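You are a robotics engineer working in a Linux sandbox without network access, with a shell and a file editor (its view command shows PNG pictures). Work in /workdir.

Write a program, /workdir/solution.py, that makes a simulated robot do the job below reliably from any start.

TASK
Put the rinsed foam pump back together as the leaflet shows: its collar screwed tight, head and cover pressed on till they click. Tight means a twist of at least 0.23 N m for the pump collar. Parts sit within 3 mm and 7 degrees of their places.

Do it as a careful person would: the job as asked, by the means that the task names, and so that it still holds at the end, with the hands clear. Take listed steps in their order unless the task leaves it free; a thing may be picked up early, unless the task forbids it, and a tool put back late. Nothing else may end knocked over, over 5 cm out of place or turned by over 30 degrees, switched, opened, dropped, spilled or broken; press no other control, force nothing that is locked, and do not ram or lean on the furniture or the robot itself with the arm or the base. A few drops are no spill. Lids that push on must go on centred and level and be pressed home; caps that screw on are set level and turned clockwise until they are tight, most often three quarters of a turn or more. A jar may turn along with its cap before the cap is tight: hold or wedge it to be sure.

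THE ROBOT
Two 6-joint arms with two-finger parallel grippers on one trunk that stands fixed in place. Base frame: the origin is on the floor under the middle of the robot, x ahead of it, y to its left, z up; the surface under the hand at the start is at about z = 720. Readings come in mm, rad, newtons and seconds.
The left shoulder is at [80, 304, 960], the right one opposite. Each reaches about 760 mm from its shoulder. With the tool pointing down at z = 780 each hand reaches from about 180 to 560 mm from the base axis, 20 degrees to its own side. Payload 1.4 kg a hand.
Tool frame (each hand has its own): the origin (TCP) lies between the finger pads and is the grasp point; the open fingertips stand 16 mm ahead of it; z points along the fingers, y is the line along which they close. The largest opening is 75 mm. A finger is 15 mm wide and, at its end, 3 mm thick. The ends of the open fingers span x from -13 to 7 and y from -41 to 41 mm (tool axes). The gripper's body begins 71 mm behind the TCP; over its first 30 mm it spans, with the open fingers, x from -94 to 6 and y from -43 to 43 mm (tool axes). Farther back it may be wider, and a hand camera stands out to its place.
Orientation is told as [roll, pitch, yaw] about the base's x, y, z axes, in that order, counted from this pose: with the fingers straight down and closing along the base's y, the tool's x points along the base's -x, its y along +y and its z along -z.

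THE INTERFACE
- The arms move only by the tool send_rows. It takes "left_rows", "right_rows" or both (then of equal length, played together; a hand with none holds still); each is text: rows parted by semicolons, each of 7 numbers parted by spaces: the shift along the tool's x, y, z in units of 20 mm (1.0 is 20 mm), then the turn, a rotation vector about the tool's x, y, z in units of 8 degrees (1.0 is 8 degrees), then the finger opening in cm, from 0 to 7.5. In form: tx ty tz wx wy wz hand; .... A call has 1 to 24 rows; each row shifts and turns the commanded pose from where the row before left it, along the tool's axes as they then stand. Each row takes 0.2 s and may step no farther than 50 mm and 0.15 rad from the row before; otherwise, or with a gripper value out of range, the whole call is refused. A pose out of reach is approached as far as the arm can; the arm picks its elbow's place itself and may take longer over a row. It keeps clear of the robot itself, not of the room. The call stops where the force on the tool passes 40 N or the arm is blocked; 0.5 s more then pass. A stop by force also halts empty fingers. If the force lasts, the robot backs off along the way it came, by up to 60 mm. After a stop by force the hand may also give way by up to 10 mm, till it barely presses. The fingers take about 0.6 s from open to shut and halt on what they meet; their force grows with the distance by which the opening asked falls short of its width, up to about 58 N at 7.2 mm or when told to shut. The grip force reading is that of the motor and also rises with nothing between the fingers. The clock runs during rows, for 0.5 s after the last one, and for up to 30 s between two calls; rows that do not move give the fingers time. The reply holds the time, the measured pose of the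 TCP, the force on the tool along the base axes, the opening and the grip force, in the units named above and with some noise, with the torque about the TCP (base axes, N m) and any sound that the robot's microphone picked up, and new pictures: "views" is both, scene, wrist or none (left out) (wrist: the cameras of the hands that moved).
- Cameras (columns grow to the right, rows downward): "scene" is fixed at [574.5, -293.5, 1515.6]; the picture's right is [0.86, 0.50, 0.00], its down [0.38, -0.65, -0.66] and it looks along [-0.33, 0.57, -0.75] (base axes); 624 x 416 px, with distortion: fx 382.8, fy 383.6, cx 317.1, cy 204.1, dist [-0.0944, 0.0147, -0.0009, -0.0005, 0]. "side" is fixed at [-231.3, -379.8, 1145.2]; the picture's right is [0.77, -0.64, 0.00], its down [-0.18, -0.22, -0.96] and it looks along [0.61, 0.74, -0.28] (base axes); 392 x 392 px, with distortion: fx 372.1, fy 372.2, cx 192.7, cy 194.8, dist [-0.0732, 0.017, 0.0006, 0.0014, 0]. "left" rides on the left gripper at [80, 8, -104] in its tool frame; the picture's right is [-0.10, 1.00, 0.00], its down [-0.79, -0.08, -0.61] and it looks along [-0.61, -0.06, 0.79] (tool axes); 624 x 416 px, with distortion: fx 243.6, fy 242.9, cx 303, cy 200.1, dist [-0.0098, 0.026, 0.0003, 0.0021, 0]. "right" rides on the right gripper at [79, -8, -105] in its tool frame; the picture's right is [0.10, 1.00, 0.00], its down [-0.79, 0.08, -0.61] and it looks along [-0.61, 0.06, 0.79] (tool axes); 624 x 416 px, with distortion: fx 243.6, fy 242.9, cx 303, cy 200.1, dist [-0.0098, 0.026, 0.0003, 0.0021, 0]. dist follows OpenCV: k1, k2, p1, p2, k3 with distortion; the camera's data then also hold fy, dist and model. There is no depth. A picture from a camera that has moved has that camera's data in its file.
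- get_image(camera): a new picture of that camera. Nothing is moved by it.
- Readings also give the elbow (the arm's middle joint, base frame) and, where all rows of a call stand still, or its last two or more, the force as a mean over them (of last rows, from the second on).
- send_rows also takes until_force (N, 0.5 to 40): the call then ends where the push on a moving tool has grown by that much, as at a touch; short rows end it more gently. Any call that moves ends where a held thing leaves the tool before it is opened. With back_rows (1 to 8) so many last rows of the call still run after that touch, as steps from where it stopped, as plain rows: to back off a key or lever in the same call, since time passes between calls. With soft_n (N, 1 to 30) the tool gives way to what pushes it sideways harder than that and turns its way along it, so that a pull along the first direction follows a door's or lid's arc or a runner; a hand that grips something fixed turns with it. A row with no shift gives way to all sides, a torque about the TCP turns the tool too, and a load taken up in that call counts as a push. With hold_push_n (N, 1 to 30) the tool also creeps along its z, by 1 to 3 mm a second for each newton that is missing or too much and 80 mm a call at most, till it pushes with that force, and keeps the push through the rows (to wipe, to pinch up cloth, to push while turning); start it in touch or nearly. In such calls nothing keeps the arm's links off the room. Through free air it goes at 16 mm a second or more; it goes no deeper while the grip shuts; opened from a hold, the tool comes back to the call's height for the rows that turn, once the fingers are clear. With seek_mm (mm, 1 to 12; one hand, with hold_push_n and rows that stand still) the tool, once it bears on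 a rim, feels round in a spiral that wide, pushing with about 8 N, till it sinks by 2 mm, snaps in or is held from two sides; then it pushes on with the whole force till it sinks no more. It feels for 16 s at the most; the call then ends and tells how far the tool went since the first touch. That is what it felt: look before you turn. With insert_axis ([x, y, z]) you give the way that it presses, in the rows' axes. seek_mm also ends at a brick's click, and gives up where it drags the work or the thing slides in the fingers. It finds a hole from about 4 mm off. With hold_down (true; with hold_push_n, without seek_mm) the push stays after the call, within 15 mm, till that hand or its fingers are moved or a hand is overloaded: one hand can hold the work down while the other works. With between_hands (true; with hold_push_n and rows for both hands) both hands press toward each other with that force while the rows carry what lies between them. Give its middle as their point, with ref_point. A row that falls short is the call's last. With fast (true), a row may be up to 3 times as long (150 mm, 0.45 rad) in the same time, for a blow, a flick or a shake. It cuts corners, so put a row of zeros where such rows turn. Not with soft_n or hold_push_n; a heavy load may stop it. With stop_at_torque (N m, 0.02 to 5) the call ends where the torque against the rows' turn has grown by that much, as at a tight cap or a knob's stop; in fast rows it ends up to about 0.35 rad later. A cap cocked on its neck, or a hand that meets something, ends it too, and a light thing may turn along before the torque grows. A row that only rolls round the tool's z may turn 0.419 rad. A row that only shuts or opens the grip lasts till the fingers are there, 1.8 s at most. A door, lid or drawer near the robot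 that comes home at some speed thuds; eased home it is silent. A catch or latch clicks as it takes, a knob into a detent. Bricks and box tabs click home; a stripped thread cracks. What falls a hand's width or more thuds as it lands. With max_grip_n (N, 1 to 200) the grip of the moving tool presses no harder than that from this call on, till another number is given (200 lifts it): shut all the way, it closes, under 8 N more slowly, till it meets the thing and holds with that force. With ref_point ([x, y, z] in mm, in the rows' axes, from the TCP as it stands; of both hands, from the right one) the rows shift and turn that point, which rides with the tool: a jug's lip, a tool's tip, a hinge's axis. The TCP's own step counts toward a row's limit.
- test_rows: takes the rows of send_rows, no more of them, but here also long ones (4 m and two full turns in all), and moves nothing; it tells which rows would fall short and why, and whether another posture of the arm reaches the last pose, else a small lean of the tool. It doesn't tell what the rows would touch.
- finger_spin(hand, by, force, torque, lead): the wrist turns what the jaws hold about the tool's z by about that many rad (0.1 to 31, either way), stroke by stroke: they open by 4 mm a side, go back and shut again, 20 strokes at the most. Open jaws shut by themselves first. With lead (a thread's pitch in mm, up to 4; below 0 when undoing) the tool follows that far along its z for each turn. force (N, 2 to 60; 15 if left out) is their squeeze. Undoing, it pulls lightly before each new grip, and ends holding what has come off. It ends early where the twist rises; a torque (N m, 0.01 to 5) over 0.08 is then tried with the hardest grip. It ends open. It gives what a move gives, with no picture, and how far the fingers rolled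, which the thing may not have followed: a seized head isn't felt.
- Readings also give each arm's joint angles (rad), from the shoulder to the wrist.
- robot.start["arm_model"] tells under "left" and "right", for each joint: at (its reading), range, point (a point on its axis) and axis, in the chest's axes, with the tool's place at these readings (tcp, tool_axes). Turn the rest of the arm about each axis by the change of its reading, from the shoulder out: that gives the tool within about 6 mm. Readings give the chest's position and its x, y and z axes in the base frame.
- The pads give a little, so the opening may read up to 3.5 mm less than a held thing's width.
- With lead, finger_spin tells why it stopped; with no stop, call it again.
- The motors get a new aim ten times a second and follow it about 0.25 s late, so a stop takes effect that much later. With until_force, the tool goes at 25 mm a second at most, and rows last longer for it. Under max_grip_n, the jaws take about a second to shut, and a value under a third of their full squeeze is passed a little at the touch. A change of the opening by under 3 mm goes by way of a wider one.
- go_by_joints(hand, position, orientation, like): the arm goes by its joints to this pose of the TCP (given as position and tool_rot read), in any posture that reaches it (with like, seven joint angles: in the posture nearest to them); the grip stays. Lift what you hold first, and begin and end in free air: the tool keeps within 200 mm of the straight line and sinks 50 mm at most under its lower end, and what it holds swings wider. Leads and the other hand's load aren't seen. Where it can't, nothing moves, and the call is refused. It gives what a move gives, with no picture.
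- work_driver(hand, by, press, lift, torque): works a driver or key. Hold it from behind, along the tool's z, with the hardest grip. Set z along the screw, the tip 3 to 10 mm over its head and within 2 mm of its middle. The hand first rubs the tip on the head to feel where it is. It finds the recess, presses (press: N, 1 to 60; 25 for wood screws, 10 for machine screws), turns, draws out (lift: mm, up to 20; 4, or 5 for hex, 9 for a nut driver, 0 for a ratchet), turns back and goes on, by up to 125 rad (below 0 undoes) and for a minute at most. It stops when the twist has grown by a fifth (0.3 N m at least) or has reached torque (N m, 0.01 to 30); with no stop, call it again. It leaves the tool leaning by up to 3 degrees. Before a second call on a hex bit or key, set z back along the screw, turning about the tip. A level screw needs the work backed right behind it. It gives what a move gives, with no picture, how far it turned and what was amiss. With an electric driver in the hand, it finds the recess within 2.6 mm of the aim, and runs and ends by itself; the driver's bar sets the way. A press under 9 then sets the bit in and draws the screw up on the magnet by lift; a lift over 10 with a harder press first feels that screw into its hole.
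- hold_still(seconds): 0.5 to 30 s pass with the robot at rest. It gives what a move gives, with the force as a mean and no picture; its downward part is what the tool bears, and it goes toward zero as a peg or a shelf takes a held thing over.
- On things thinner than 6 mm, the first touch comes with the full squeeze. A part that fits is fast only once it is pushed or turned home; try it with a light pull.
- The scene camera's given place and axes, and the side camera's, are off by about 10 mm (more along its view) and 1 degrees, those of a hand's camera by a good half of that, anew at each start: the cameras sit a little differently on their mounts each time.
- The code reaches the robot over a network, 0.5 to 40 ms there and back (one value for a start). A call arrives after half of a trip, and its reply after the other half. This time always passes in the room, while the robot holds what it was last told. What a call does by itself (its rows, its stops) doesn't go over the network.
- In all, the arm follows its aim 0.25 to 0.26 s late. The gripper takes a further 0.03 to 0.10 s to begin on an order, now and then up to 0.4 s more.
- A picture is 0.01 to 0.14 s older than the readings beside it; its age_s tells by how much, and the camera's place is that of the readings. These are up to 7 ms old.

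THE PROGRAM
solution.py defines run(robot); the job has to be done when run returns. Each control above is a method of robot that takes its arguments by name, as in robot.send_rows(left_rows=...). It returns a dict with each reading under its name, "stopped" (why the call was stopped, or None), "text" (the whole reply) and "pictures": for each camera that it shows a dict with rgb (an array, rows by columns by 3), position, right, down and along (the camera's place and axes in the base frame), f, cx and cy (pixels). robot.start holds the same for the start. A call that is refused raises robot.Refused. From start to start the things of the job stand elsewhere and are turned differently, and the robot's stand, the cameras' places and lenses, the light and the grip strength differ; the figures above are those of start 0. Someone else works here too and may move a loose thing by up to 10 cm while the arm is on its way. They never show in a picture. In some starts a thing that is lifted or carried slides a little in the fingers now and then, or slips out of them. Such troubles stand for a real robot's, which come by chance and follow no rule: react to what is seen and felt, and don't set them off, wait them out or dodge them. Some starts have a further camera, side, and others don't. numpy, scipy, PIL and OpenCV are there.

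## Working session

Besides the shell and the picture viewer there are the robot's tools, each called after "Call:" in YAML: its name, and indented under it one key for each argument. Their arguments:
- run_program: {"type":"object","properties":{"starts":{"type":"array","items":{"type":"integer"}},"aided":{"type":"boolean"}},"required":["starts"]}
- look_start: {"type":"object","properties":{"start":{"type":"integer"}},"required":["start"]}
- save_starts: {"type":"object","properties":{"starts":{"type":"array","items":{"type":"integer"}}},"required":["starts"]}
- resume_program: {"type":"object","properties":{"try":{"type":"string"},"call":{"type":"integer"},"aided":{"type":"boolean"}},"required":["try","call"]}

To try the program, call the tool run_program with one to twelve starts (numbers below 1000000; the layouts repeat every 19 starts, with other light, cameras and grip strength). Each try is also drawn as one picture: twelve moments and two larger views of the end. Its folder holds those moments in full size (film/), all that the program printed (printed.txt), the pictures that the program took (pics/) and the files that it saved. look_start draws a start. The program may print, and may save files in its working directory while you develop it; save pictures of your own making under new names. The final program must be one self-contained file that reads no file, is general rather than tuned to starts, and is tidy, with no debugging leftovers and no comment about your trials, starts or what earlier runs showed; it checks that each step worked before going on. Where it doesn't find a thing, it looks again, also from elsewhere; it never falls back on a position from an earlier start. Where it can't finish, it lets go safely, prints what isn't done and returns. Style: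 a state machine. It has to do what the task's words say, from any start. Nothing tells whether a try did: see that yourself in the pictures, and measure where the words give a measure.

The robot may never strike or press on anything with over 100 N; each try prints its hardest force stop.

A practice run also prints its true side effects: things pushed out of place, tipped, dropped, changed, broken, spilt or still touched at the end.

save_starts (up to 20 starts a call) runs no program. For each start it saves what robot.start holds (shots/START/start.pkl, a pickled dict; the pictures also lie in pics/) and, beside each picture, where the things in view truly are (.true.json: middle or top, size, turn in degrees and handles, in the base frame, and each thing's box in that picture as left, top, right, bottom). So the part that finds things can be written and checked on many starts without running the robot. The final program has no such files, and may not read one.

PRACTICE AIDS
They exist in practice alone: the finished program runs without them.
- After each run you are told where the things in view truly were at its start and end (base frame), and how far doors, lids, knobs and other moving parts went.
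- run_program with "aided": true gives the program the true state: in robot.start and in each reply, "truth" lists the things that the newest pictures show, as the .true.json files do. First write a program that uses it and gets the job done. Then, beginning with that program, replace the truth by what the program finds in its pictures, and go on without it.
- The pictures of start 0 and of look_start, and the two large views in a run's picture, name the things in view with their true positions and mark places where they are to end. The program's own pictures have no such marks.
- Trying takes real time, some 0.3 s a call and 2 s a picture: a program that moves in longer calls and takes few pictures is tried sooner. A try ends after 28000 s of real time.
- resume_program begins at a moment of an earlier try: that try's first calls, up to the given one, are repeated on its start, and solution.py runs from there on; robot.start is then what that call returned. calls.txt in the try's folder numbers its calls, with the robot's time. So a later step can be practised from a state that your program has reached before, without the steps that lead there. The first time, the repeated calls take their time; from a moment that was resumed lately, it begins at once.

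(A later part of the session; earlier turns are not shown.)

```bash
cd /workdir/dev/src; cat 3_vision.py
```

```text
# ---------------------------------------------------------------- pictures

class Lens:
    def __init__(self, picture):
        self.focal = np.array([picture["f"], picture.get("fy", picture["f"])], float)
        self.centre = np.array([picture["cx"], picture["cy"]], float)
        self.bend = picture.get("dist", [0.0] * 5)

    def pixels(self, points):
        depth = np.maximum(points[..., 2], 0.3 * norm(points[..., :2]) + 1e-6)
        x, y = points[..., 0] / depth, points[..., 1] / depth
        r = x * x + y * y
        k1, k2, p1, p2, k3 = self.bend
        gain = 1 + r * (k1 + r * (k2 + r * k3))
        return np.stack([x * gain + 2 * p1 * x * y + p2 * (r + 2 * x * x),
                         y * gain + p1 * (r + 2 * y * y) + 2 * p2 * x * y], -1) * self.focal + self.centre

    def ray(self, pixel):
        ray = np.r_[(pixel - self.centre) / self.focal, 1.0]
        for _ in range(12):
            ray[:2] += 0.8 * (pixel - self.pixels(ray)) / self.focal
        return unit(ray)


def sample(image, pixels, outside=0.0):
    flat = pixels.reshape(-1, 2).astype(np.float32)
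    padded = np.vstack([flat, np.zeros((1024 - len(flat) % 1024, 2), np.float32)]).reshape(-1, 1024, 2)
    values = cv2.remap(image, padded, None, cv2.INTER_LINEAR, borderValue=outside)
    return values.ravel()[:len(flat)].reshape(pixels.shape[:-1])


def find_edges(image, pixels, normals, reach, signed=True):
    """Along each normal, the offset of the image's nearest steep fall, and its steepness."""
    steps = span(reach + 1.5, 0.5)
    lines = pixels[:, None] + steps[None, :, None] * normals[:, None]
    beside = 0.8 * normals[:, None, ::-1] * [1, -1]
    values = (2 * sample(image, lines) + sample(image, lines + beside) + sample(image, lines - beside)) / 4
    fall = values[:, :-2] - values[:, 2:]
    fall = (fall[:, :-2] + 2 * fall[:, 1:-1] + fall[:, 2:]) / 4
    fall = fall if signed else np.abs(fall)
    steps = steps[3:-3]
    before, here, after = fall[:, :-2], fall[:, 1:-1], fall[:, 2:]
    merit = np.where((here >= before) & (here >= after), here, 0) * np.exp(-0.5 * (steps / reach) ** 2)
    best = np.arange(len(pixels)), merit.argmax(1)
    offset = steps[best[1]] + 0.25 * (before - after)[best] / np.minimum((before - 2 * here + after)[best], -1e-6)
    found = merit[best] > 0
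    return offset * found, here[best] * found


def find_mount(picture, eye, axes, side, gap):
    """Corrects a hand camera's place in its tool frame by the outline of the fingers."""
    lens = Lens(picture)
    dark = -np.log(picture["rgb"].astype(np.float32).mean(2) + 20)
    points, tangents, hands = [], [], []
    for outline, way in zip(FINGER_OUTLINES, (-1, 1)):
        corners = (outline + [0, way * gap / 2, 0]) * [1, side, 1]
        for a, b in zip(corners, corners[1:]):
            count = int(np.clip(norm(b - a) / 3.5, 1, 14))
            points += [a + f * (b - a) for f in (np.arange(count) + 1.5) / (count + 2)]
            tangents += [unit(b - a)] * count
            hands += [-way * side] * count
    points, tangents, hands = np.array(points), np.array(tangents), np.array(hands)

    def outline_at(change):
        rot = axes @ turn(change[3:] / 100)
        pixels = lens.pixels((points - eye - change[:3]) @ rot)
        along = unit(lens.pixels((points + 0.1 * tangents - eye - change[:3]) @ rot) - pixels)
        return pixels, along[:, ::-1] * [1, -1] * hands[:, None]

    shifts = grid(span(14, 1.5), span(14, 1.5), span(24, 2)) @ axes.T
    pixels, normals = lens.pixels((points - eye - shifts[:, None]) @ axes), outline_at(np.zeros(6))[1]
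    soft = cv2.GaussianBlur(dark, (0, 0), 1.5)
    merit = np.minimum(sample(soft, pixels - 3 * normals) - sample(soft, pixels + 3 * normals), 0.6).mean(1)
    change = np.r_[shifts[merit.argmax()], 0, 0, 0]
    dark = -picture["rgb"].astype(np.float32).mean(2)
    for reach in (6, 4, 3, 2, 1.5):
        pixels, normals = outline_at(change)
        offset, steep = find_edges(dark, pixels, normals, reach)
        found = pixels + offset[:, None] * normals
        change = least_squares(
            lambda c: np.r_[((outline_at(c)[0] - found) * normals).sum(1) * (steep > 6), c[:3] / 30, c[3:] / 3],
            change, loss="cauchy", f_scale=0.15 * reach).x
    return eye + change[:3], axes @ turn(change[3:] / 100)


class View:
    """A picture of a hand's camera, with the robot's own parts masked out."""

    def __init__(self, picture, arm):
        self.lens, self.arm, self.joints = Lens(picture), arm, arm.joints()
        rgb = picture["rgb"].astype(np.float32)
        lit = rgb[::3, ::3][rgb[::3, ::3].min(2) >= np.percentile(rgb[::3, ::3].min(2), 55)] + 1
        white = np.median(lit / lit.mean(1, keepdims=True), 0) * max(np.percentile(lit.mean(1), 25), 30)
        self.rgb = (rgb / white).astype(np.float32)
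        self.channels = {}
        self.place(np.zeros(3))
        self.mask()

    def place(self, shift):
        """Places the camera by the arm's present calibration, and by shift beyond that."""
        tcp, rot = self.arm.true_pose(self.joints)
        self.shift, self.eye, self.axes = shift, tcp + rot @ self.arm.eye + shift, rot @ self.arm.eye_axes

    def mask(self):
        hidden = np.zeros(self.rgb.shape[:2], np.uint8)
        ring = about(2, circle(12))[:, :, 0] @ self.axes.T
        for balls in [own + np.r_[self.shift, 0] for own in self.arm.outline()[:3]] + self.arm.other.outline():
            balls = balls[(balls[:, :3] - self.eye) @ self.axes[:, 2] > 15]
            if len(balls):
                rim = self.project(balls[:, None, :3] + (balls[:, None, 3:] + 0.7) * ring).reshape(-1, 2)
                cv2.fillConvexPoly(hidden, cv2.convexHull(np.clip(rim, -3000, 3000).astype(np.int32)), 1)
        hidden[[0, -1]] = hidden[:, [0, -1]] = 1
        self.open = 1 - cv2.dilate(hidden, np.ones((5, 5), np.uint8)).astype(np.float32)

    def project(self, points):
        return self.lens.pixels((points - self.eye) @ self.axes)

    def shows(self, points):
        return sample(self.open, self.project(points)) > 0.5

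    def channel(self, tint, blur=0.0):
        key = None if tint is None else tuple(tint), blur
        if key not in self.channels:
            if blur:
                image = cv2.GaussianBlur(self.channel(tint), (0, 0), blur)
            elif tint is None:
                image = 8 * np.sqrt(np.maximum(cv2.cornerMinEigenVal(np.log(self.rgb.mean(2) + 0.3), 3), 0))
                image = cv2.GaussianBlur(np.minimum(image, 0.5), (0, 0), 1.0)
            else:
                image = self.rgb @ np.float32(tint)
            self.channels[key] = image
        return self.channels[key]

    def normals(self, points, tangents, outward):
        """Pixels of edge points and their normals in the picture, outward where that is known."""
        pixels = self.project(points)
        normals = unit(self.project(points + 0.1 * tangents) - pixels)[:, ::-1] * [1, -1]
        inward = ((self.project(points + 0.1 * outward) - pixels) * normals).sum(1) < 0
        return pixels, np.where(inward[:, None], -normals, normals)

    def edges_of(self, body, others=()):
        axes, foot = frame(body.axis), body.at(0)
        points, tangents, outward = body.kind.edges((self.eye - foot) @ axes) @ axes.T
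        keep = (foot[2] + points[:, 2] > body.floor) & ~self.arm.room.behind_holder(self.eye, foot + points)
        for other in others:
            if other is not body and not other.kind.clear:
                keep[keep] = ~self.covered(foot + points[keep], other)
        return foot + points[keep], tangents[keep], outward[keep]

    def covered(self, points, body):
        """Which points lie behind an opaque body."""
        axes, foot = frame(body.axis), body.at(0)
        sight = (self.eye - points) @ axes
        reach = np.arange(1.5, 160, 1.5)
        return body.kind.hit(body.kind.section, (points - foot) @ axes, unit(sight), reach)

    def sets_off(self, body):
        """Whether a part stands out as its tint says. A pale one does so only against the table."""
        return body.kind not in (BOTTLE, COVER) or unit(body.middle - self.eye)[2] < -0.7


# ---------------------------------------------------------------- finding things

def match(views, edges_in, tint, contrast, shifts, most=60, blur=1.0, signed=True):
    """How well an outline fits the pictures at each shift: 1 for a clear edge all round in many views."""
    total, weight = np.zeros(len(shifts)), np.zeros(len(shifts))
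    for view in views:
        points, tangents, outward = edges_in(view)
        chosen = np.nonzero(outward.any(1))[0]
        if len(chosen) < 4 or not view.shows(points[chosen].mean(0) + shifts[::7]).any():
            continue
        chosen = chosen[np.linspace(0, len(chosen) - 1, min(most, len(chosen))).astype(int)]
        normals = 1.6 * blur * view.normals(points[chosen], tangents[chosen], outward[chosen])[1]
        pixels = view.project((points[chosen] + shifts[:, None]).astype(np.float32))
        image, seen = view.channel(tint, blur), sample(view.open, pixels)
        step = np.tanh((sample(image, pixels - normals) - sample(image, pixels + normals)) / contrast)
        share = min(1.0, 300 / norm(points.mean(0) - view.eye)) ** 2
        total += share * ((step if signed else np.abs(step)) * seen).mean(1)
        weight += share * seen.mean(1)
    return total / (weight + 0.3)


def best_shift(views, body, shifts, **options):
    merit = match(views, lambda view: view.edges_of(body), body.kind.tint, body.kind.contrast, shifts, **options)
    return replace(body, middle=body.middle + shifts[merit.argmax()], score=merit.max())


def merits_among(view, body, others, shifts):
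    """How well a body fits one view at each shift, counting less where the others hide most of it."""
    edges = view.edges_of(body, others)
    return (match([view], lambda _: edges, body.kind.tint, body.kind.contrast, shifts, signed=view.sets_off(body))
            * min(1, edges[2].any(1).sum() / 20) * (0.6 if body.kind in (BOTTLE, COVER) else 1))


def measure(view, body, reach, others):
    """Edge points of a body, the normals and pixels at which they are found, and their weights."""
    points, tangents, outward = view.edges_of(body, others)
    keep = view.shows(points) & (outward.any(1) | (reach < 2.2 and body.kind.tint is not None))
    outline = outward[keep].any(1)
    if outline.sum() < 4:
        return None
    pixels, normals = view.normals(points[keep], tangents[keep], outward[keep])
    offset, steep = find_edges(view.channel(body.kind.tint), pixels, normals, reach, view.sets_off(body))
    inner_offset, inner_steep = find_edges(view.channel(GREY), pixels, normals, reach, signed=False)
    usual = max(0.6 * np.percentile(steep[outline], 70), 0.25 * body.kind.contrast)
    weights = np.where(outline, np.clip(steep / usual, 0, 1), 0.4 * np.clip(inner_steep / 0.06, 0, 1)) ** 2
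    found = pixels + np.where(outline, offset, inner_offset)[:, None] * normals
    return points[keep], normals, found, weights, outline


def fit(views, bodies, spreads, loose=(), reaches=(5, 3.5, 2.5, 1.5, 1.5)):
    """Moves bodies onto the edges in the views, and the cameras of the loose views with them.

    spreads holds for each body how far its middle may be off in x, y and z, and its axis in rad.
    Each body comes back with the share of its outline that was found as its score.
    """
    start, bodies = bodies, [replace(body) for body in bodies]
    stiff = 1 / np.concatenate([np.r_[s, s[3], s[3]] for s in spreads] + [np.full(3, 5.0) for _ in loose]) ** 2
    for reach in reaches:
        hits, counts = np.zeros(len(bodies)), np.zeros(len(bodies))
        matrix = np.diag(stiff)
        pull = stiff * np.concatenate([np.r_[was.middle - now.middle, np.cross(now.axis, was.axis)]
                                       for was, now in zip(start, bodies)] + [-view.shift for view in loose])
        slopes, misses, weights = [np.zeros((0, len(stiff)))], [np.zeros(0)], [np.zeros(0)]
        for (k, body), view in product(enumerate(bodies), views):
            edges = measure(view, body, reach, bodies)
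            if edges is None:
                continue
            points, normals, found, weight, outline = edges
            pixels = view.project(points)
            gain = np.stack([((view.project(points + 0.1 * e) - pixels) * normals).sum(1) * 10 for e in np.eye(3)], 1)
            slope = np.zeros((len(points), len(stiff)))
            slope[:, 6 * k:6 * k + 6] = np.c_[gain, np.cross(points - body.middle, gain)]
            if view in loose:
                column = 6 * len(bodies) + 3 * loose.index(view)
                slope[:, column:column + 3] = -gain
            miss = ((found - pixels) * normals).sum(1)
            slopes, misses, weights = slopes + [slope], misses + [miss], weights + [weight]
            hits[k] += ((np.abs(miss) < 1.0) & (weight > 0.25) & outline).sum()
            counts[k] += outline.sum()
        slopes, misses, weights = np.vstack(slopes), np.concatenate(misses), np.concatenate(weights)
        change = np.zeros(len(stiff))
        for _ in range(4):
            trust = weights / (1 + ((misses - slopes @ change) / (0.3 * reach)) ** 2)
            change = np.linalg.solve(matrix + slopes.T @ (slopes * trust[:, None]), pull + slopes.T @ (trust * misses))
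        for k, body in enumerate(bodies):
            body.middle = body.middle + change[6 * k:6 * k + 3]
            body.axis = turn(change[6 * k + 3:6 * k + 6]) @ body.axis
            body.score = hits[k] / (counts[k] + 3)
        for view, step in zip(loose, change[6 * len(bodies):].reshape(-1, 3)):
            view.place(view.shift + step)
    return bodies


def as_laid_out(kind, xy):
    """A part the way it is put ready: upright, and the pin in its holder."""
    return standing(kind, xy, HOLDER_PLATE, HOLDER_RAIL + 2) if kind is PIN else standing(kind, xy)


def colour_masks(view):
    red, green, blue = np.moveaxis(view.rgb, 2, 0)
    light = red + green + blue + 0.25
    warm, leaf = (red - green) / light, (green - blue) / light
    return {PISTON: (green - np.maximum(red, blue)) / light > 0.06,
            COLLAR: (leaf > 0.14) & (green > 0.66 * red),
            MESH: (warm + leaf > 0.2) & (green < 0.62 * red) & (leaf > 0.06),
            PIN: (warm > 0.13) & (leaf < 0.04)}


def coloured_parts(view):
    """The standing, strongly coloured parts in a single picture whose camera may be well off."""
    found = []
    for kind, mask in colour_masks(view).items():
        _, _, stats, centres = cv2.connectedComponentsWithStats((mask & (view.open > 0.5)).astype(np.uint8))
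        for area, centre in zip(stats[1:, 4], centres[1:]):
            ray = view.axes @ view.lens.ray(centre)
            if area < 8 or ray[2] > -0.3:
                continue
            body = as_laid_out(kind, (0, 0))
            level = body.middle[2] + (10 if kind is PIN else 0)
            distance = (level - view.eye[2]) / ray[2]
            size = area * (distance / view.lens.focal[0]) ** 2 * (ray @ view.axes[:, 2]) ** 3
            if 0.5 < size / (np.pi * kind.radius ** 2) < 4:
                body.middle[:2] = (view.eye + distance * ray)[:2]
                body = best_shift([view], body, grid(span(10, 1), span(10, 1), [0]))
                body, = fit([view], [body], [(10, 10, 10, 0.01)], reaches=(2.5, 1.5, 1.5))
                if body.score > 0.55:
                    found.append(body)
    return found


def bearing(view, body):
    return view, body.kind, body.middle, view.project(body.middle)


def adjust(arms, bearings):
    """Fits the arms' errors so that all bearings of a standing part meet in one place."""
    kinds = list(dict.fromkeys(kind for _, kind, _, _ in bearings))
    heights = [as_laid_out(kind, (0, 0)).middle[2] for kind in kinds]
    places = [np.median([middle[:2] for _, k, middle, _ in bearings if k is kind], 0) for kind in kinds]
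    groups = [[b for b in bearings if b[0].arm is arm] for arm in arms]

    def misses(x):
        middles = np.c_[x[30:].reshape(-1, 2), heights]
        out = []
        for arm, error, group in zip(arms, x[:30].reshape(2, 15), groups):
            out.append(0.3 * error / ERROR_SPREAD)
            if group:
                tcp, rot = arm.true_pose(np.array([b[0].joints for b in group]), error)
                sight = middles[[kinds.index(b[1]) for b in group]] - tcp - rot @ arm.eye
                pixels = group[0][0].lens.pixels((sight[:, None] @ rot @ arm.eye_axes)[:, 0])
                out.append((pixels - [b[3] for b in group]).ravel())
        return np.concatenate(out)

    x = np.concatenate([arm.error for arm in arms] + places)
    for loss, scale in (("soft_l1", 3.0), ("cauchy", 1.0)):
        x = least_squares(misses, x, loss=loss, f_scale=scale).x
    for arm, error in zip(arms, x[:30].reshape(2, 15)):
        arm.error = error
    return dict(zip(kinds, x[30:].reshape(-1, 2)))


def agreeing(bearings, within):
    """For each kind, the largest group of bearings that point to about one place."""
    kept = []
    for kind in dict.fromkeys(b[1] for b in bearings):
        own = [b for b in bearings if b[1] is kind]
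        places = np.array([b[2][:2] for b in own])
        near = norm(places[:, None] - places) < within
        kept += [b for b, close in zip(own, near[near.sum(1).argmax()]) if close and near.sum(1).max() > 1]
    return kept
```

```bash
cd /workdir/dev/src; cat 4_room.py 5_arm.py
```

```text
# ---------------------------------------------------------------- the room

def block(origin, axes, low, high):
    low, high = np.array(low, float), np.array(high, float)
    return origin + axes @ (low + high) / 2, axes, (high - low) / 2


class Room:
    """The parts on the table, and named lists of boxes for all else that the arms must keep clear of."""

    def __init__(self, chest):
        self.parts = {}
        self.blocks = {"mount": [block(chest, np.eye(3), (-300, -430, -400), (150, 430, -75))]}

    def distance(self, points, without=()):
        """From each point to the nearest thing, up to 90 mm."""
        flat = points.reshape(-1, 3)
        nearest = np.full(len(flat), 90.0) if "table" in without else np.minimum(flat[:, 2] - TABLE, 90)
        x, y, z = np.ascontiguousarray(flat.T)

        def within(middle, reach):
            return np.nonzero((z < middle[2] + reach[2]) & (np.abs(x - middle[0]) < reach[0])
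                              & (np.abs(y - middle[1]) < reach[1]))[0]

        for name, blocks in self.blocks.items():
            for middle, axes, half in blocks if name not in without else ():
                near = within(middle, np.abs(axes) @ half + 90)
                out = np.abs(axes.T @ (flat[near] - middle).T) - half[:, None]
                nearest[near] = np.minimum(nearest[near], norm(np.maximum(out, 0).T) + np.minimum(out.max(0), 0))
        for kind, body in self.parts.items():
            if kind not in without:
                near = within(body.middle, np.abs(body.axis) * kind.height / 2 + kind.radius + 90)
                nearest[near] = np.minimum(nearest[near], body.distance(flat[near]))
        return nearest.reshape(points.shape[:-1])

    def in_sight(self, eyes, points, without=()):
        """Whether nothing known stands between eyes and points."""
        way = eyes - points
        reach = np.minimum(np.arange(12, 200, 5.0), norm(way)[..., None])
        lines = np.broadcast_to(points, way.shape)[..., None, :] + reach[..., None] * unit(way)[..., None, :]
        return self.distance(lines, (*without, "table")).min(-1) > 1

    def behind_holder(self, eye, points):
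        hidden = np.zeros(len(points), bool)
        for middle, axes, half in self.blocks.get("holder", ())[2:]:
            start, way = (eye - middle) @ axes, (points - eye) @ axes + 1e-9
            near, far = (-np.sign(way) * half - start) / way, (np.sign(way) * half - start) / way
            hidden |= (near.max(1) < np.minimum(far.min(1), 1)) & (far.min(1) > 0)
        return hidden

    def is_free(self, point, kind):
        """Whether a point is outside all things but the given part, and not in or over an upright one."""
        point = np.r_[point[:2], max(point[2], TABLE + HOLDER_PLATE + 3)]
        inside = [norm(point[:2] - other.middle[:2]) < other.kind.radius + 2
                  for other in self.parts.values() if other.kind is not kind and abs(other.axis[2]) > 0.94]
        return not any(inside) and self.distance(point, (kind, "holder") if kind is PIN else (kind,)) > 0.5

    def has_room_for(self, body):
        return all(self.is_free(body.at(share * body.kind.height), body.kind) for share in (0.4, 0.6, 0.85))


WORK_AREA = (160, -190), (630, 530)


def around(xy, reach):
    return np.maximum(xy[:2] - reach, WORK_AREA[0]), np.minimum(xy[:2] + reach, WORK_AREA[1])


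def spots(views, kind, region):
    """Places on the table where most views show a patch like the part, the likeliest first."""
    (x0, y0), (x1, y1) = region
    xs, ys = np.arange(x0, x1, 3.0), np.arange(y0, y1, 3.0)
    points = grid(xs, ys, [TABLE + min(kind.radius, kind.height / 2) + 3]).reshape(len(xs), len(ys), 3)
    total, weight = 0.0, 0.5
    for view in views:
        pixels = view.project(points)
        seen = sample(view.open, pixels) * np.minimum(1, 300 / norm(points - view.eye)).astype(np.float32) ** 2
        image = sample(view.channel(kind.tint, 1.0), pixels) * seen
        fine, wide = (cv2.GaussianBlur(image, (0, 0), s) / (cv2.GaussianBlur(seen, (0, 0), s) + 1e-3)
                      for s in (kind.radius / 8, 4 + kind.radius / 2.5))
        total, weight = total + seen * np.tanh((fine - wide) / (2 * kind.contrast)), weight + seen
    merit = cv2.GaussianBlur(total / weight, (0, 0), kind.radius / 6)
    while merit.max() > 0:
        xy = points.reshape(-1, 3)[merit.argmax(), :2]
        merit[norm(points[..., :2] - xy) < 12 + kind.radius / 2] = -1
        yield xy


def other_ways(kind, xy):
    """A part lying or upside down, with the bulk of its outline over xy."""
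    heights = np.arange(kind.height)
    areas = np.array([kind.radius_at(h, h) for h in heights]) ** 2
    bulk = areas @ heights / areas.sum() - kind.height / 2
    for slope, level in kind.rests():
        for heading in circle(24) if slope < 2.9 else [] if kind is SPRING else [0.0]:
            axis = np.array([np.sin(slope) * np.cos(heading), np.sin(slope) * np.sin(heading), np.cos(slope)])
            yield Body(kind, np.r_[xy - bulk * axis[:2], TABLE + level], axis)


def nearest_views(views, room, body, count=6):
    ends = np.array([body.at(0), body.middle, body.at(body.kind.height)])
    ends[:, 2] = np.maximum(ends[:, 2], TABLE + 8)
    views = [view for view in views if view.shows(ends).any()]
    if not views:
        return views
    clear = room.in_sight(np.array([view.eye for view in views])[:, None], ends, (body.kind,))
    shown = (clear & [view.shows(ends) for view in views]).sum(1)
    order = np.argsort([norm(view.eye - body.middle) for view in views] - 150 * shown)
    return [views[k] for k in order[:count] if shown[k]]


def refine(views, body):
    """A rough find, fitted to the views and scored anew."""
    spread = (6, 6, 0.7, 0.0002) if abs(body.axis[2]) > 0.99 else (6, 6, 2.5, 0.15)
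    body, = fit(views, [body], [spread], reaches=(3.5, 2.5, 1.5, 1.5))
    return best_shift(views, body, np.zeros((1, 3)))


def standing_ways(room, kind, xy):
    """A part upright at xy: the way it is put ready and, close to the holder, on its plate."""
    by_holder = kind is not PIN and any(norm(np.maximum(np.abs((np.r_[xy, TABLE] - middle) @ axes) - half, 0)) < 12
                                        for middle, axes, half in room.blocks.get("holder", ()))
    return [as_laid_out(kind, xy)] + [standing(kind, xy, HOLDER_PLATE)] * by_holder


def scan(views, room, kind, region):
    """Rough places of a large upright part, the likeliest first."""
    (x0, y0), (x1, y1) = region
    found = []
    for xy in grid(np.arange(x0 + 35, x1 + 35, 70), np.arange(y0 + 35, y1 + 35, 70)):
        near = nearest_views(views, room, standing(kind, xy), 5)
        found.append(best_shift(near, standing(kind, xy), grid(span(36, 4), span(36, 4), [0]), most=30, blur=2.0))
    return [body.middle[:2] for body in sorted(found, key=lambda body: -body.score)]


def search(views, room, kind, region):
    """The best find of a part in a region of the table, or None."""
    def free(places, count):
        places = (xy for xy in places if room.is_free(np.r_[xy, TABLE + kind.radius], kind))
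        return [(xy, nearest_views(views, room, standing(kind, xy))) for xy in islice(places, count)]

    patches, found = free(spots(views, kind, region), 10), []
    shifts = grid(span(18, 2), span(18, 2), [0])
    for xy, near in [] if kind is BARREL else free(scan(views, room, kind, region), 6) if kind in (BOTTLE, COVER) else patches:
        found += filter(room.has_room_for, [best_shift(near, body, shifts) for body in standing_ways(room, kind, xy)])
    if max((body.score for body in found), default=0) < 0.7:
        shifts = grid(span(15, 2.5), span(15, 2.5), [0])
        for xy, near in patches[:4]:
            ways = filter(room.has_room_for, [best_shift(near[:4], body, shifts) for body in other_ways(kind, xy)])
            found += sorted(ways, key=lambda body: -body.score)[:2]
    found = [refine(nearest_views(views, room, body), body) for body in sorted(found, key=lambda b: -b.score)[:4]]
    best = max(found, key=lambda body: body.score + 0.06 * body.upright, default=None)
    return best if best and best.score > {BOTTLE: 0.35, SPRING: 0.6}.get(kind, 0.5) else None


def outline_of(corners, step):
    """Edge points, tangents and outward ways of a flat polygon."""
    corners = np.array(corners, float)
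    found = []
    for a, b in zip(corners, np.roll(corners, -1, 0)):
        along = unit(b - a)
        away = a - corners.mean(0)
        count = max(1, int(norm(b - a) / step))
        found += [(a + f * (b - a), along, unit(away - along * (away @ along))) for f in (np.arange(count) + 0.5) / count]
    return np.array(found).transpose(1, 0, 2)


def best_placing(views, outlines, placings, shifts):
    """Origin and axes at which outlines, each with its tint, fit the views best."""
    best = -np.inf, None, None
    for origin, axes in placings:
        merit = 0
        for edges, tint in outlines:
            placed = edges @ axes.T + np.array([origin, np.zeros(3), np.zeros(3)])[:, None]
            merit = merit + match(views, lambda _: placed, tint, 0.15, shifts, most=40)
        if merit.max() > best[0]:
            best = merit.max(), origin + shifts[merit.argmax()], axes
    return best[1:]


def find_holder(views, pin):
    """The holder's plate, its rail with the pin in the middle, and the cage at its end."""
    views = sorted(views, key=lambda view: norm(view.eye - pin.middle))[:7]
    outlines = [(outline_of([(-71, -30, 5), (158, -30, 5), (158, 30, 5), (-71, 30, 5)], 10), GREY),
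                (outline_of([(91, -22, 84), (149, -22, 84), (149, 22, 84), (91, 22, 84)], 8), GREY)]
    origin = np.r_[pin.middle[:2], TABLE]
    _, axes = best_placing(views, outlines, [(origin, about(2, a)) for a in circle(150)], grid([-2, 2], [-2, 2], [0]))
    _, axes = best_placing(views, outlines, [(origin, axes @ about(2, a)) for a in span(0.04, 0.008)], np.zeros((1, 3)))
    return [block(origin, axes, low, high) for low, high in (
        ((-71, -30, -9), (158, 30, HOLDER_PLATE)), ((-65, -12, 0), (69, 12, HOLDER_RAIL)),
        ((91, -22, 0), (96, 22, 84)), ((144, -22, 0), (149, 22, 84)), ((91, -22, 78), (149, 22, 84)),
        ((91, -22, 0), (149, 22, 12)))]


def find_leaflet(views):
    """The leaflet on its stand, found by the yellow disc on it and then by its edges."""
    slope = about(1, -1.1)
    middle = slope @ [46, -126, 0]
    disc = outline_of(middle + 31 * about(2, circle(30))[:, :, 0] @ slope.T, 20), COLLAR.tint
    sheet = outline_of(np.array([(0, 210, 0), (0, -210, 0), (120, -210, 0), (120, 210, 0)]) @ slope.T, 12), GREY
    places = [(np.r_[xy, TABLE], np.eye(3)) for xy in grid(np.arange(450, 680, 60), np.arange(0, 420, 60))]
    origin, _ = best_placing(views, [disc], places, grid(span(30, 4), span(30, 4), [0]))
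    places = [(origin + middle - about(2, a) @ middle, about(2, a)) for a in span(0.15, 0.015)]
    origin, axes = best_placing(views, [disc, sheet], places, grid(span(8, 2), span(8, 2), [0]))
    return [block(origin, axes @ slope, (-5, -214, -150), (302, 214, 4))]


def find_housings(views, rightmost):
    """The row of tall filter housings on the right, and all that stands beyond it."""
    region = (180, -330), (600, min(-90, rightmost - 40))
    shifts = grid(span(18, 2), span(18, 2), [0])
    found = [best_shift(views, standing(HOUSING, xy), shifts) for xy in islice(spots(views, HOUSING, region), 10)]
    best = max(found, key=lambda body: body.score + 0.002 * body.middle[1])
    edge = best.middle[1] + HOUSING.radius + 6
    return [block(np.zeros(3), np.eye(3), (150, -900, 0), (best.middle[0] + 230, edge, TABLE + HOUSING.height + 4)),
            block(np.zeros(3), np.eye(3), (480, -900, 0), (900, edge - 90, 1100))]


def find_wall(views):
    """The wall on the left, found by the dark gap along the table's edge."""
    ys = np.arange(380, 640, 2.0)
    points = grid(ys, np.arange(240, 460, 8.0), [TABLE])[:, [1, 0, 2]].reshape(len(ys), -1, 3)
    total, weight = 0.0, 1e-3
    for view in views:
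        pixels = view.project(points)
        seen = sample(view.open, pixels) * (300 / norm(points - view.eye)) ** 4
        total, weight = total + seen * sample(view.channel(GREY), pixels), weight + seen
    light = total / weight
    dip = np.median(np.minimum(light[:-16], light[16:]) - light[8:-8], 1)
    return [block(np.zeros(3), np.eye(3), (0, ys[8 + dip.argmax()] - 3, 0), (900, 900, 1500))]


# ---------------------------------------------------------------- the arms

class Link:
    """The robot and its latest reply."""

    def __init__(self, robot):
        self.robot, self.reply, self.snaps = robot, robot.start, 0

    def send(self, **arguments):
        try:
            self.reply = self.robot.send_rows(**arguments)
        except self.robot.Refused as refusal:
            raise Setback(f"a motion was refused: {refusal}") from None
        self.snaps += any(line.startswith("heard") and ("snap" in line or "click" in line)
                          for line in self.reply["text"].splitlines())

    def look(self, *arms):
        self.send(views="wrist", **{arm.name + "_rows": arm.row(np.zeros(3), np.zeros(3)) for arm in arms})
        return [View(self.reply["pictures"][arm.name], arm) for arm in arms]


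class Arm:
    """One arm: its readings, its calibration, what it holds (in tool axes) and its motions."""

    def __init__(self, link, room, name):
        self.link, self.room, self.name = link, room, name
        self.side = 1 if name == "left" else -1
        self.base = np.array(link.reply["chest position"]) + [60, 300 * self.side, 0]
        self.other, self.load, self.held_gap, self.barred = None, [], 0.0, []
        self.error, self.offset = np.zeros(15), np.zeros(3)
        self.opening = min(75.0, self.gap)
        picture = link.reply["pictures"][name]
        tcp, rot = self.reading()
        axes = np.array([picture["right"], picture["down"], picture["along"]]).T
        self.eye, self.eye_axes = find_mount(picture, rot.T @ (picture["position"] - tcp), rot.T @ axes,
                                             self.side, self.gap)

    def read(self, what):
        return np.array(self.link.reply[self.name + "_" + what], float)

    @property
    def gap(self):
        return max(float(self.read("finger_gap")), 0.0)

    def reading(self):
        return self.read("position"), Rotation.from_euler("xyz", self.read("tool_rot")).as_matrix() @ DOWN

    def joints(self):
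        return inverse(self.base, *self.reading())

    def true_pose(self, q, error=None):
        error = self.error if error is None else error
        tcp, rot, _ = forward(self.base, q + joint_error(error, q))
        return tcp + error[9:12] + rot @ error[12:], rot

    def pose(self):
        return self.true_pose(self.joints())

    def solve(self, tcp, rot):
        """The joint readings at which the tool truly has this pose."""
        q = inverse(self.base, tcp - self.error[9:12] - rot @ self.error[12:], rot)
        return q - joint_error(self.error, q - joint_error(self.error, q))

    def held(self):
        return [body.moved(*self.pose()) for body in self.load]

    def take(self, bodies):
        tcp, rot = self.pose()
        self.load, self.held_gap = [body.moved(-rot.T @ tcp, rot.T) for body in bodies], self.gap

    def outline(self):
        """The arm as it stands, in groups of balls whose convex hulls cover it."""
        q = self.joints()
        links = link_balls(forward(self.base, q + joint_error(self.error, q))[2])
        return [carried(balls, *self.pose()) for balls in hand_balls(self.gap)] + [links[2:8], links[7:]]

    def balls(self, q, gap=None, load=()):
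        """The arm at some joints, as balls with the margin that each piece needs."""
        finger, thumb, palm, camera = hand_balls(self.gap if gap is None else gap)
        hand = np.vstack([finger, thumb, palm + [0, 0, 0, 4], camera + [0, 0, 0, 5]] + [body.balls() for body in load])
        links = link_balls(forward(self.base, q + joint_error(self.error, q))[2]) + [0, 0, 0, 8]
        return np.concatenate([links[..., 2:, :], carried(hand, *self.true_pose(q))], -2)

    def clearance(self, q, gap=None, load=(), without=(), beside=None, low=False):
        """The room left round the arm at each row of joints, and to the balls beside, if given.

        With low, being close to the table does not count as long as it is not touched.
        """
        free = np.full(len(q), -100.0)
        good = joint_room(q) > 0.03
        for barred in self.barred:
            good &= np.abs(q - barred).max(1) > 0.15
        if good.any():
            balls = self.balls(q[good], gap, load)
            space = self.room.distance(balls[..., :3], (*without, "table") if low else without)
            space = np.where(balls[..., 2] - balls[..., 3] < TABLE, np.minimum(space, balls[..., 2] - TABLE), space)
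            if beside is not None:
                apart = (cdist(balls[..., :3].reshape(-1, 3), beside[:, :3]) - beside[:, 3]).min(1)
                space = np.minimum(space, apart.reshape(space.shape))
            free[good] = (space - balls[..., 3]).min(1)
        return free

    def row(self, shift, rotation):
        return " ".join(f"{v:.4f}" for v in (*shift / 20, *np.degrees(rotation) / 8, self.opening / 10))

    def play(self, tcps, rots, **options):
        """Runs through read poses. False where a stop that the options asked for ended it early."""
        tcp, rot = self.reading()
        rows = []
        for next_tcp, next_rot in zip(tcps, rots):
            rows.append(self.row(rot.T @ (next_tcp - tcp), turn_vector(rot.T @ next_rot)))
            tcp, rot = next_tcp, next_rot
        for first in range(0, len(rows), 24):
            self.link.send(**{self.name + "_rows": ";".join(rows[first:first + 24])}, **options)
            if self.load and not self.holds():
                raise Setback(f"the {self.load[0].kind.name} left the fingers")
            if "out of reach" in self.link.reply["text"]:
                self.barred.append(inverse(self.base, tcp, rot))
                raise Setback(f"the {self.name} arm could not get there")
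            if self.link.reply["stopped"]:
                if "until_force" in options or "stop_at_torque" in options:
                    return False
                raise Setback(self.link.reply["stopped"])
        return True

    def holds(self):
        return self.gap > max(0.6 * self.held_gap - 0.5, 0.6)

    @staticmethod
    def eased(steps):
        share = np.linspace(0, 1, 2 + int(1.5 * steps))[1:, None]
        return share * share * (3 - 2 * share)

    def line(self, tcp, rot=None, step=20, **options):
        """Goes straight to a pose. Each call also makes up for what the last one fell short."""
        q = self.solve(tcp, self.pose()[1] if rot is None else rot)
        if joint_room(q) < -0.05:
            raise Setback(f"a pose is out of the {self.name} arm's reach")
        (start, start_rot), (end, end_rot, _) = self.reading(), forward(self.base, q)
        rotation = turn_vector(start_rot.T @ end_rot)
        share = self.eased(max(norm(end - start) / step, norm(rotation) / min(0.13, step / 100)))
        return self.play(start + share * (end - start), start_rot @ turn(share * rotation), **options)

    def settle(self, tcp, rot, within=1.2):
        """Makes up for sag and friction, but does not go on pushing against something."""
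        rest = self.read("ft_force")
        for _ in range(3):
            if norm(self.pose()[0] - tcp) < within or norm(self.read("ft_force") - rest) > 7:
                break
            self.line(tcp, rot, step=8)

    def nudge(self, shift):
        """A small shift in a single row, which scatters less than a longer motion does."""
        tcp, rot = self.reading()
        self.play([tcp + rot @ self.pose()[1].T @ shift], [rot])

    def twist(self, angle):
        """Turns the hand about the plumb line through what it pinches."""
        tcp, rot = self.pose()
        rotation = rot.T @ (angle * UP)
        pinch = np.array([0, 0, PINCH_DEPTH])
        self.link.send(**{self.name + "_rows": self.row(pinch - turn(rotation) @ pinch, rotation)})

    def swing(self, goal):
        """Goes to some joints with all of them turning evenly."""
        start = self.joints()
        tcps, rots, _ = forward(self.base, start + np.linspace(0, 1, 21)[:, None] * (goal - start))
        turns = norm(turn_vector(rots[1:] @ rots[:-1].transpose(0, 2, 1)))
        steps = 20 * max(norm(np.diff(tcps, axis=0)).max() / (25 if self.load else 40), turns.max() / 0.14)
        self.play(*forward(self.base, start + self.eased(steps) * (goal - start))[:2])

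    def travel(self, tcp, rot):
        """Goes to a pose by a way that keeps clear of everything."""
        goal = self.solve(tcp, rot)
        if np.abs(goal - self.joints()).max() > 0.015:
            for q in self.route(self.joints(), goal):
                self.swing(q)

    def route(self, start, goal):
        """Joints to pass from start to goal: the cheapest way through a web whose legs are checked as needed."""
        beside = self.other.balls(self.other.joints(), load=self.other.load)
        ends = np.array([start, goal])
        end_free, end_tcps = self.clearance(ends, None, self.load, (), beside), self.true_pose(ends)[0]
        if end_free[1] < min(-6, end_free[0]):
            self.barred.append(goal)
            raise Setback(f"there is no room for the {self.name} arm where it should go")
        near = np.vstack([self.ways_out(q) for q in ends])
        spread = np.random.default_rng(0).normal(0, 0.35, (8,) + near.shape)
        nodes = np.vstack([near, (near + spread).reshape(-1, 6)])
        nodes = np.vstack([ends, nodes[self.clearance(nodes, None, self.load, (), beside) > 2]])
        costs, checked = cdist(nodes, nodes, "chebyshev") + 0.15, set()
        while len(checked) < 900:
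            before = dijkstra(costs, indices=1, return_predecessors=True)[1]
            path = [0]
            while path[-1] != 1 and path[-1] >= 0:
                path.append(before[path[-1]])
            if path[-1] < 0:
                break
            legs = [leg for leg in zip(path, path[1:]) if frozenset(leg) not in checked]
            if not legs:
                return nodes[path[1:]]
            for a, b in legs:
                way = np.linspace(nodes[a], nodes[b], 3 + int(costs[a, b] / 0.05))
                wanted = np.minimum(20, (end_free + 0.3 * norm(self.true_pose(way)[0][:, None] - end_tcps)).min(1) - 1)
                free = self.clearance(way, None, self.load, (), beside)
                blocked = (free - np.minimum(wanted, 0.5 * wanted)).min() < -1 or free[1:-1].min() < -50
                costs[a, b] = costs[b, a] = np.inf if blocked else costs[a, b] + 0.3 * max((wanted - free).max(), 0)
                checked.add(frozenset((a, b)))
        self.barred.append(goal)
        raise Setback(f"the {self.name} arm has no clear way")

    def ways_out(self, q):
        """Joints to pass on leaving q: above it, behind it, and drawn in toward the shoulder."""
        tcp, rot = self.true_pose(q)
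        drawn_in = np.array([q[0], -0.15, 0.15, 0.0, 0.0, q[5]])
        back = tcp + np.array([30 * UP, 70 * UP, 140 * UP, -50 * rot[:, 2], -90 * rot[:, 2] + 30 * UP,
                               90 * unit((self.base - tcp) * [1, 1, 0]) + 30 * UP])
        return np.vstack([self.solve(back, np.array([rot] * len(back))), (q + drawn_in) / 2, drawn_in])

    def park(self):
        self.travel(self.base + [200, 20 * self.side, 40], facing(0.1 * self.side))

    def grip(self, opening, squeeze=None):
        self.opening = float(np.clip(opening, 0, 75))
        options = {"max_grip_n": squeeze} if squeeze else {}
        self.link.send(**{self.name + "_rows": self.row(np.zeros(3), np.zeros(3))}, **options)
```

```bash
cd /workdir/dev/src; cat 6_plans.py
```

```text
# ---------------------------------------------------------------- planning

PINCH_DEPTH = 10.0
APPROACH = 45.0
CAMERA_PITCH = 0.658
WORK_SPOT = np.array([335.0, 150.0])


def ease(arm, tcps, rots, gap, without=(), beside=None):
    """How freely an arm can take each series of poses (last axis): up to 2, and -inf where it cannot."""
    q = arm.solve(tcps, np.broadcast_to(rots, tcps.shape + (3,)))
    merit = np.minimum(joint_room(q).min(-1), 0.45) / 0.45
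    able, free = merit > 0.12, np.full(merit.shape, 20.0)
    for k in range(q.shape[-2]):
        free[able] = np.minimum(free[able], arm.clearance(q[able, k], gap, (), without, beside, low=True))
        able &= free > 0
    return np.where(able, merit + np.sqrt(np.abs(free) / 20), -np.inf)


def way_out(room, body):
    """The sideways shift, mostly none, after which a part can be lifted straight up."""
    sideways = [np.zeros(3)] + [length * unit(way * [1, 1, 0]) + 3 * UP for length in (10, 30, 55, 80)
                                for way in (body.axis, *about(2, circle(12))[:, :, 0])]
    balls = body.balls()[:, :3]
    now = room.distance(balls, (body.kind, "table")).min()
    for shift in sideways:
        steps = np.vstack([np.linspace(0.2, 1, 5)[:, None] * shift, shift + np.arange(6, 100, 6)[:, None] * UP])
        if room.distance(balls + steps[:, None], (body.kind, "table")).min() > min(now, 3) - 1.0:
            return shift
    return sideways[0]


@dataclass
class Grip:
    """A way to take a part: at the height pinch, with the fingers set aside along the tool's x."""
    arm: Arm
    body: Body
    pinch: float
    play: float
    aside: float = 0.0
    rot: np.ndarray = None
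    merit: float = 0.0

    @property
    def width(self):
        return self.body.kind.width_at(self.pinch)

    @property
    def opening(self):
        return min(self.width + self.play, 75)

    @property
    def tcp(self):
        """Raised where the fingertips would touch the table."""
        tcp = self.body.at(self.pinch) + self.rot @ [self.aside, 0, -PINCH_DEPTH]
        tips = carried(np.vstack(hand_balls(self.opening)[:2]), tcp, self.rot)
        return tcp + UP * np.maximum(TABLE + 1.2 - (tips[..., 2] - tips[..., 3]).min(-1), 0)[..., None]

    @property
    def load(self):
        return self.body.moved(-self.rot.T @ self.tcp, self.rot.T)

    def on(self, body):
        return replace(self, body=body, rot=swing_onto(self.body.axis, body.axis) @ self.rot)

    def leanings(self, nozzle):
        """This grip at its best for each lean of the fingers against the part's axis."""
        body = self.body
        heading, lean = grid(circle(36), span(np.pi, 0.15)).T
        rot = frame(body.axis) @ facing(heading, lean)
        keep = (np.abs(rot[:, 2, 1]) < 0.2) & (rot[:, 2, 2] < -0.3)
        if nozzle is not None:
            keep &= np.abs(rot[:, :, 1] @ nozzle) < 0.6
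        rot, lean = rot[keep], lean[keep]
        tcp, out = replace(self, rot=rot).tcp, way_out(self.arm.room, body)
        shut = carried(np.vstack(hand_balls(self.width + 1.5)), tcp, rot)
        poses = np.stack([tcp, *(tcp - back * rot[:, :, 2] for back in (APPROACH / 2, APPROACH))], 1)
        merit = np.minimum(ease(self.arm, poses, rot[:, None], self.opening, (body.kind,)),
                           ease(self.arm, tcp[:, None] + out + np.array([0 * UP, 25 * UP, 50 * UP]), rot[:, None],
                                self.width, (body.kind,)))
        merit -= 2 * np.abs(rot[:, 2, 1]) + 0.5 * (1 + rot[:, 2, 2]) + 1.5 * np.abs(np.sin(lean)) * body.upright
        merit[(body.distance(shut[..., :3]) - shut[..., 3]).min(1) < 0] = -np.inf
        best = [np.nonzero(lean == value)[0][merit[lean == value].argmax()] for value in np.unique(lean)]
        return [replace(self, rot=rot[k], merit=self.merit + merit[k]) for k in best if merit[k] > -np.inf]


def placings(arm, load, width, goal, rise):
    """Merits, TCPs and tool axes for bringing a held part down to goal from rise above it.

    Where the opened fingers would meet the pump, the poses end that much higher.
    """
    rot = turn(circle(36)[:, None] * goal.axis) @ frame(goal.axis) @ frame(load.axis).T
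    tcp = goal.middle - rot @ load.middle
    gap, without, lift = width + 8, (load.kind,), 0.0
    if goal.upright and goal.at(0)[2] > TABLE + 10:
        fingers, lifts = carried(np.vstack(hand_balls(gap)[:2]), tcp[0], rot[0]), np.arange(0, 60, 0.5)
        free = (arm.room.distance(fingers[:, :3] + lifts[:, None, None] * UP, without) - fingers[:, 3]).min(1)
        lift = lifts[free < 1.5].max(initial=-0.5) + 0.5
    tcp = tcp + lift * UP
    merit = ease(arm, tcp[:, None] + np.array([4, 25, max(rise - lift, 50)])[:, None] * UP, rot[:, None], gap, without)
    return merit - 5 * np.abs(rot[:, 2, 1]), tcp, rot


def best_grip(arms, body, pinches, goals, rise, nozzle=None):
    """The best grip that leads to one of the goals (pairs of merit and Body), and that goal.

    Narrower openings and grips beside the part's middle are tried where the room is tight.
    """
    best = -np.inf, None, None
    ends = [body] + [replace(body, axis=-body.axis)] * (body.kind is SPRING and not body.upright)
    for play, aside, cost in ((22, 0, 0.0), (11, 0, 0.5), (11, 3, 0.9), (11, -3, 0.9)):
        for arm, end, pinch in product(arms, ends, pinches):
            handicap = cost + 0.5 * (arm.side < 0)
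            if best[0] > max((worth for worth, _ in goals), default=-9) + 3.4 - handicap:
                continue
            grips = Grip(arm, end, pinch, play, aside, merit=-handicap).leanings(nozzle)
            for grip, (worth, goal) in product(sorted(grips, key=lambda grip: -grip.merit), goals):
                if grip.merit + worth + 2 > best[0]:
                    total = grip.merit + worth + placings(arm, grip.load, grip.width, goal, rise)[0].max()
                    best = max(best, (total, grip, goal), key=lambda option: option[0])
    return best


def spot_merit(room, kind, xy):
    """How good places are for setting a part down: clear of other things, and handy for both arms."""
    points = np.c_[xy, np.full(len(xy), TABLE + 15)]
    free = room.distance(points, (kind, "table")) - kind.radius
    return np.minimum(free, 55) / 30 - 3 * (free < 12) - (norm(xy - WORK_SPOT) / 130) ** 2


def free_spots(room, kind, count):
    xy = grid(np.arange(250, 450, 10), np.arange(-40, 340, 10))
    merit = spot_merit(room, kind, xy)
    for _ in range(count):
        yield merit.max(), xy[merit.argmax()]
        merit[norm(xy - xy[merit.argmax()]) < 50] = -np.inf


def waysides(arms, body, seat, rise):
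    """Merits and poses in which a part may be set down, to be taken from there in a better grip."""
    room, kind = arms[0].room, body.kind
    spots = list(free_spots(room, kind, 4))
    found = [(merit + 3, standing(kind, xy)) for merit, xy in spots if kind.height < 5 * kind.profile[1, 0]]
    lying = []
    for merit, xy in spots if seat and not body.upright else ():
        for rest in list(other_ways(kind, xy))[::2]:
            if abs(rest.axis[2]) < 0.9 and room.distance(rest.balls()[:, :3], (kind, "table")).min() > 14:
                grips = Grip(arms[0], rest, kind.pinch, 22).leanings(None)
                onward = [grip.merit + placings(grip.arm, grip.load, grip.width, seat, rise)[0].max() for grip in grips]
                lying += [(merit / 2 + max(onward) - 3, rest)] if onward and max(onward) > -np.inf else []
        if len(lying) > 5:
            break
    return found + sorted(lying, key=lambda option: -option[0])[:8]


def viewpoints(arm, target, rises, distances, without=()):
    """Merits, TCPs, tool axes and sight lines of poses from which the camera sees target beside the fingers."""
    heading, rise, distance, below, aside = grid(circle(24), rises, distances, (0.15, 0.4), (-0.5, 0, 0.5)).T
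    sight = np.c_[np.cos(rise) * np.cos(heading), np.cos(rise) * np.sin(heading), -np.sin(rise)]
    eye = target - distance[:, None] * sight
    rot = facing(heading + aside, np.pi / 2 - rise + below - CAMERA_PITCH)
    tcp = eye - rot @ arm.eye
    merit = ease(arm, tcp[:, None], rot[:, None], 75.0) - distance / 120 - 0.2 * np.abs(aside)
    keep = merit > -np.inf
    keep[keep] = arm.clearance(arm.solve(tcp[keep], rot[keep]), 75.0) > 12
    keep[keep] = arm.room.in_sight(eye[keep], target, without)
    return merit[keep], tcp[keep], rot[keep], sight[keep]


def plan_insertion(arm, goal, rise, mouth):
    """The inserting hand's last pose, and a pose for the other hand that watches from the side."""
    merits, tcps, rots = placings(arm, arm.load[0], arm.gap, goal, rise)
    view_merits, view_tcps, view_rots, sights = viewpoints(arm.other, mouth, (0.2, 0.4, 0.6), (150, 180, 215, 260), SEAT)
    view_joints = arm.other.solve(view_tcps, view_rots)
    top = goal.middle[2] + rise - (rots[0] @ arm.load[0].middle)[2]
    best = -np.inf, None, None
    for k in np.argsort(-merits)[:24:2]:
        if merits[k] == -np.inf or not len(sights):
            break
        path = np.linspace(tcps[k], np.r_[tcps[k, :2], max(top, tcps[k, 2] + 50)], 3)
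        beside = arm.balls(arm.solve(path, np.array([rots[k]] * 3)), arm.gap + 12, arm.load).reshape(-1, 4)
        own_sight = unit((mouth - tcps[k] - rots[k] @ arm.eye) * [1, 1, 0])
        across = np.abs(np.cross(own_sight, unit(sights * [1, 1, 0]))[:, 2])
        merit = merits[k] + view_merits + 3 * np.minimum(across, 0.92)
        chosen = np.argsort(-merit)[:400]
        free = arm.other.clearance(view_joints[chosen], 75.0, without=(*SEAT, "table"), beside=beside)
        merit = np.where(free > 14, merit[chosen] + np.minimum(free, 35) / 25, -np.inf)
        if merit.max() > best[0]:
            v = chosen[merit.argmax()]
            best = merit.max(), (tcps[k], rots[k]), (view_tcps[v], view_rots[v])
    if best[1] is None:
        raise Setback(f"the {goal.kind.name} cannot be brought to the pump in this grip")
    return best[1:]


def collar_poses(xy, yaws, lift=0.0, lean=0.0):
    rot = facing(yaws, lean)
    return np.r_[xy[:2], TABLE + SEAT[COLLAR] + 3 + COLLAR.pinch + lift] - PINCH_DEPTH * rot[..., 2], rot


def stroke_range(arm, xy):
    """The widest run of yaws through which a hand can turn the collar, from the highest down."""
    yaws = np.arctan2(*(xy - arm.base[:2])[::-1]) - span(2.4, 0.07)
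    tcp, rot = collar_poses(xy, yaws)
    able = ease(arm, tcp[:, None] + np.array([0 * UP, 45 * UP]), rot[:, None], 75.0, SEAT) > 0.9
    runs = np.split(np.arange(len(yaws)), np.nonzero(np.diff(able))[0] + 1)
    return yaws[max(runs, key=lambda run: able[run].sum())] if able.any() else yaws[:0]


HOLD_HEIGHT, HOLD_APPROACH, HOLD_TURN = 42.0, 60.0, 0.6


@dataclass
class Hold:
    """How one hand holds the bottle, at xy and lift over the table, while the other turns the collar."""
    turner: Arm
    xy: np.ndarray
    lift: float
    rot: np.ndarray
    yaw: float
    lean: float


def plan_hold(turner, spot):
    """The merit of the best Hold, and that Hold. There is room for both hands only with the pump lifted."""
    holder, best = turner.other, (-np.inf, None)
    heading, lean = grid(circle(36), (1.3, 1.4, 1.5)).T
    rots = facing(heading, lean)
    for xy, lift in product((spot, *grid((330, 390), (80, 160))), (50, 80, 130)):
        worth = -lift / 150 - norm(xy - spot) / 150
        if worth + 6 < best[0]:
            continue
        tcps = np.r_[xy, TABLE + lift + HOLD_HEIGHT] - np.array([4, HOLD_APPROACH])[:, None] * rots[:, None, :, 2]
        merits = worth + ease(holder, tcps, rots[:, None], 75.0, PUMP_BELOW_MESH)
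        merits[holder.clearance(holder.solve(tcps[:, 0], rots), 75.0, without=PUMP_BELOW_MESH) < 4] = -np.inf
        for k in np.argsort(-merits)[:8]:
            if merits[k] + 4 <= best[0]:
                break
            middle, tilt = grid(heading[k] + span(0.6, 0.3), (0, -0.25, -0.5)).T
            tcp, rot = collar_poses(xy, middle[:, None] + [HOLD_TURN / 2, 0, -HOLD_TURN / 2], lift, tilt[:, None])
            beside = holder.balls(holder.solve(tcps[k, 0], rots[k]), 75.0)
            free = turner.clearance(turner.solve(tcp, rot).reshape(-1, 6), 62.0, (), PUMP_BELOW_MESH, beside)
            free = free.reshape(-1, 3).min(1)
            merit = merits[k] + ease(turner, tcp, rot, 62.0, PUMP_BELOW_MESH) + np.minimum(free, 30) / 15 + tilt
            merit[free < 10] = -np.inf
            j = merit.argmax()
            if merit[j] > best[0]:
                best = merit[j], Hold(turner, xy, lift, rots[k], middle[j] + HOLD_TURN / 2, tilt[j])
    return best
```

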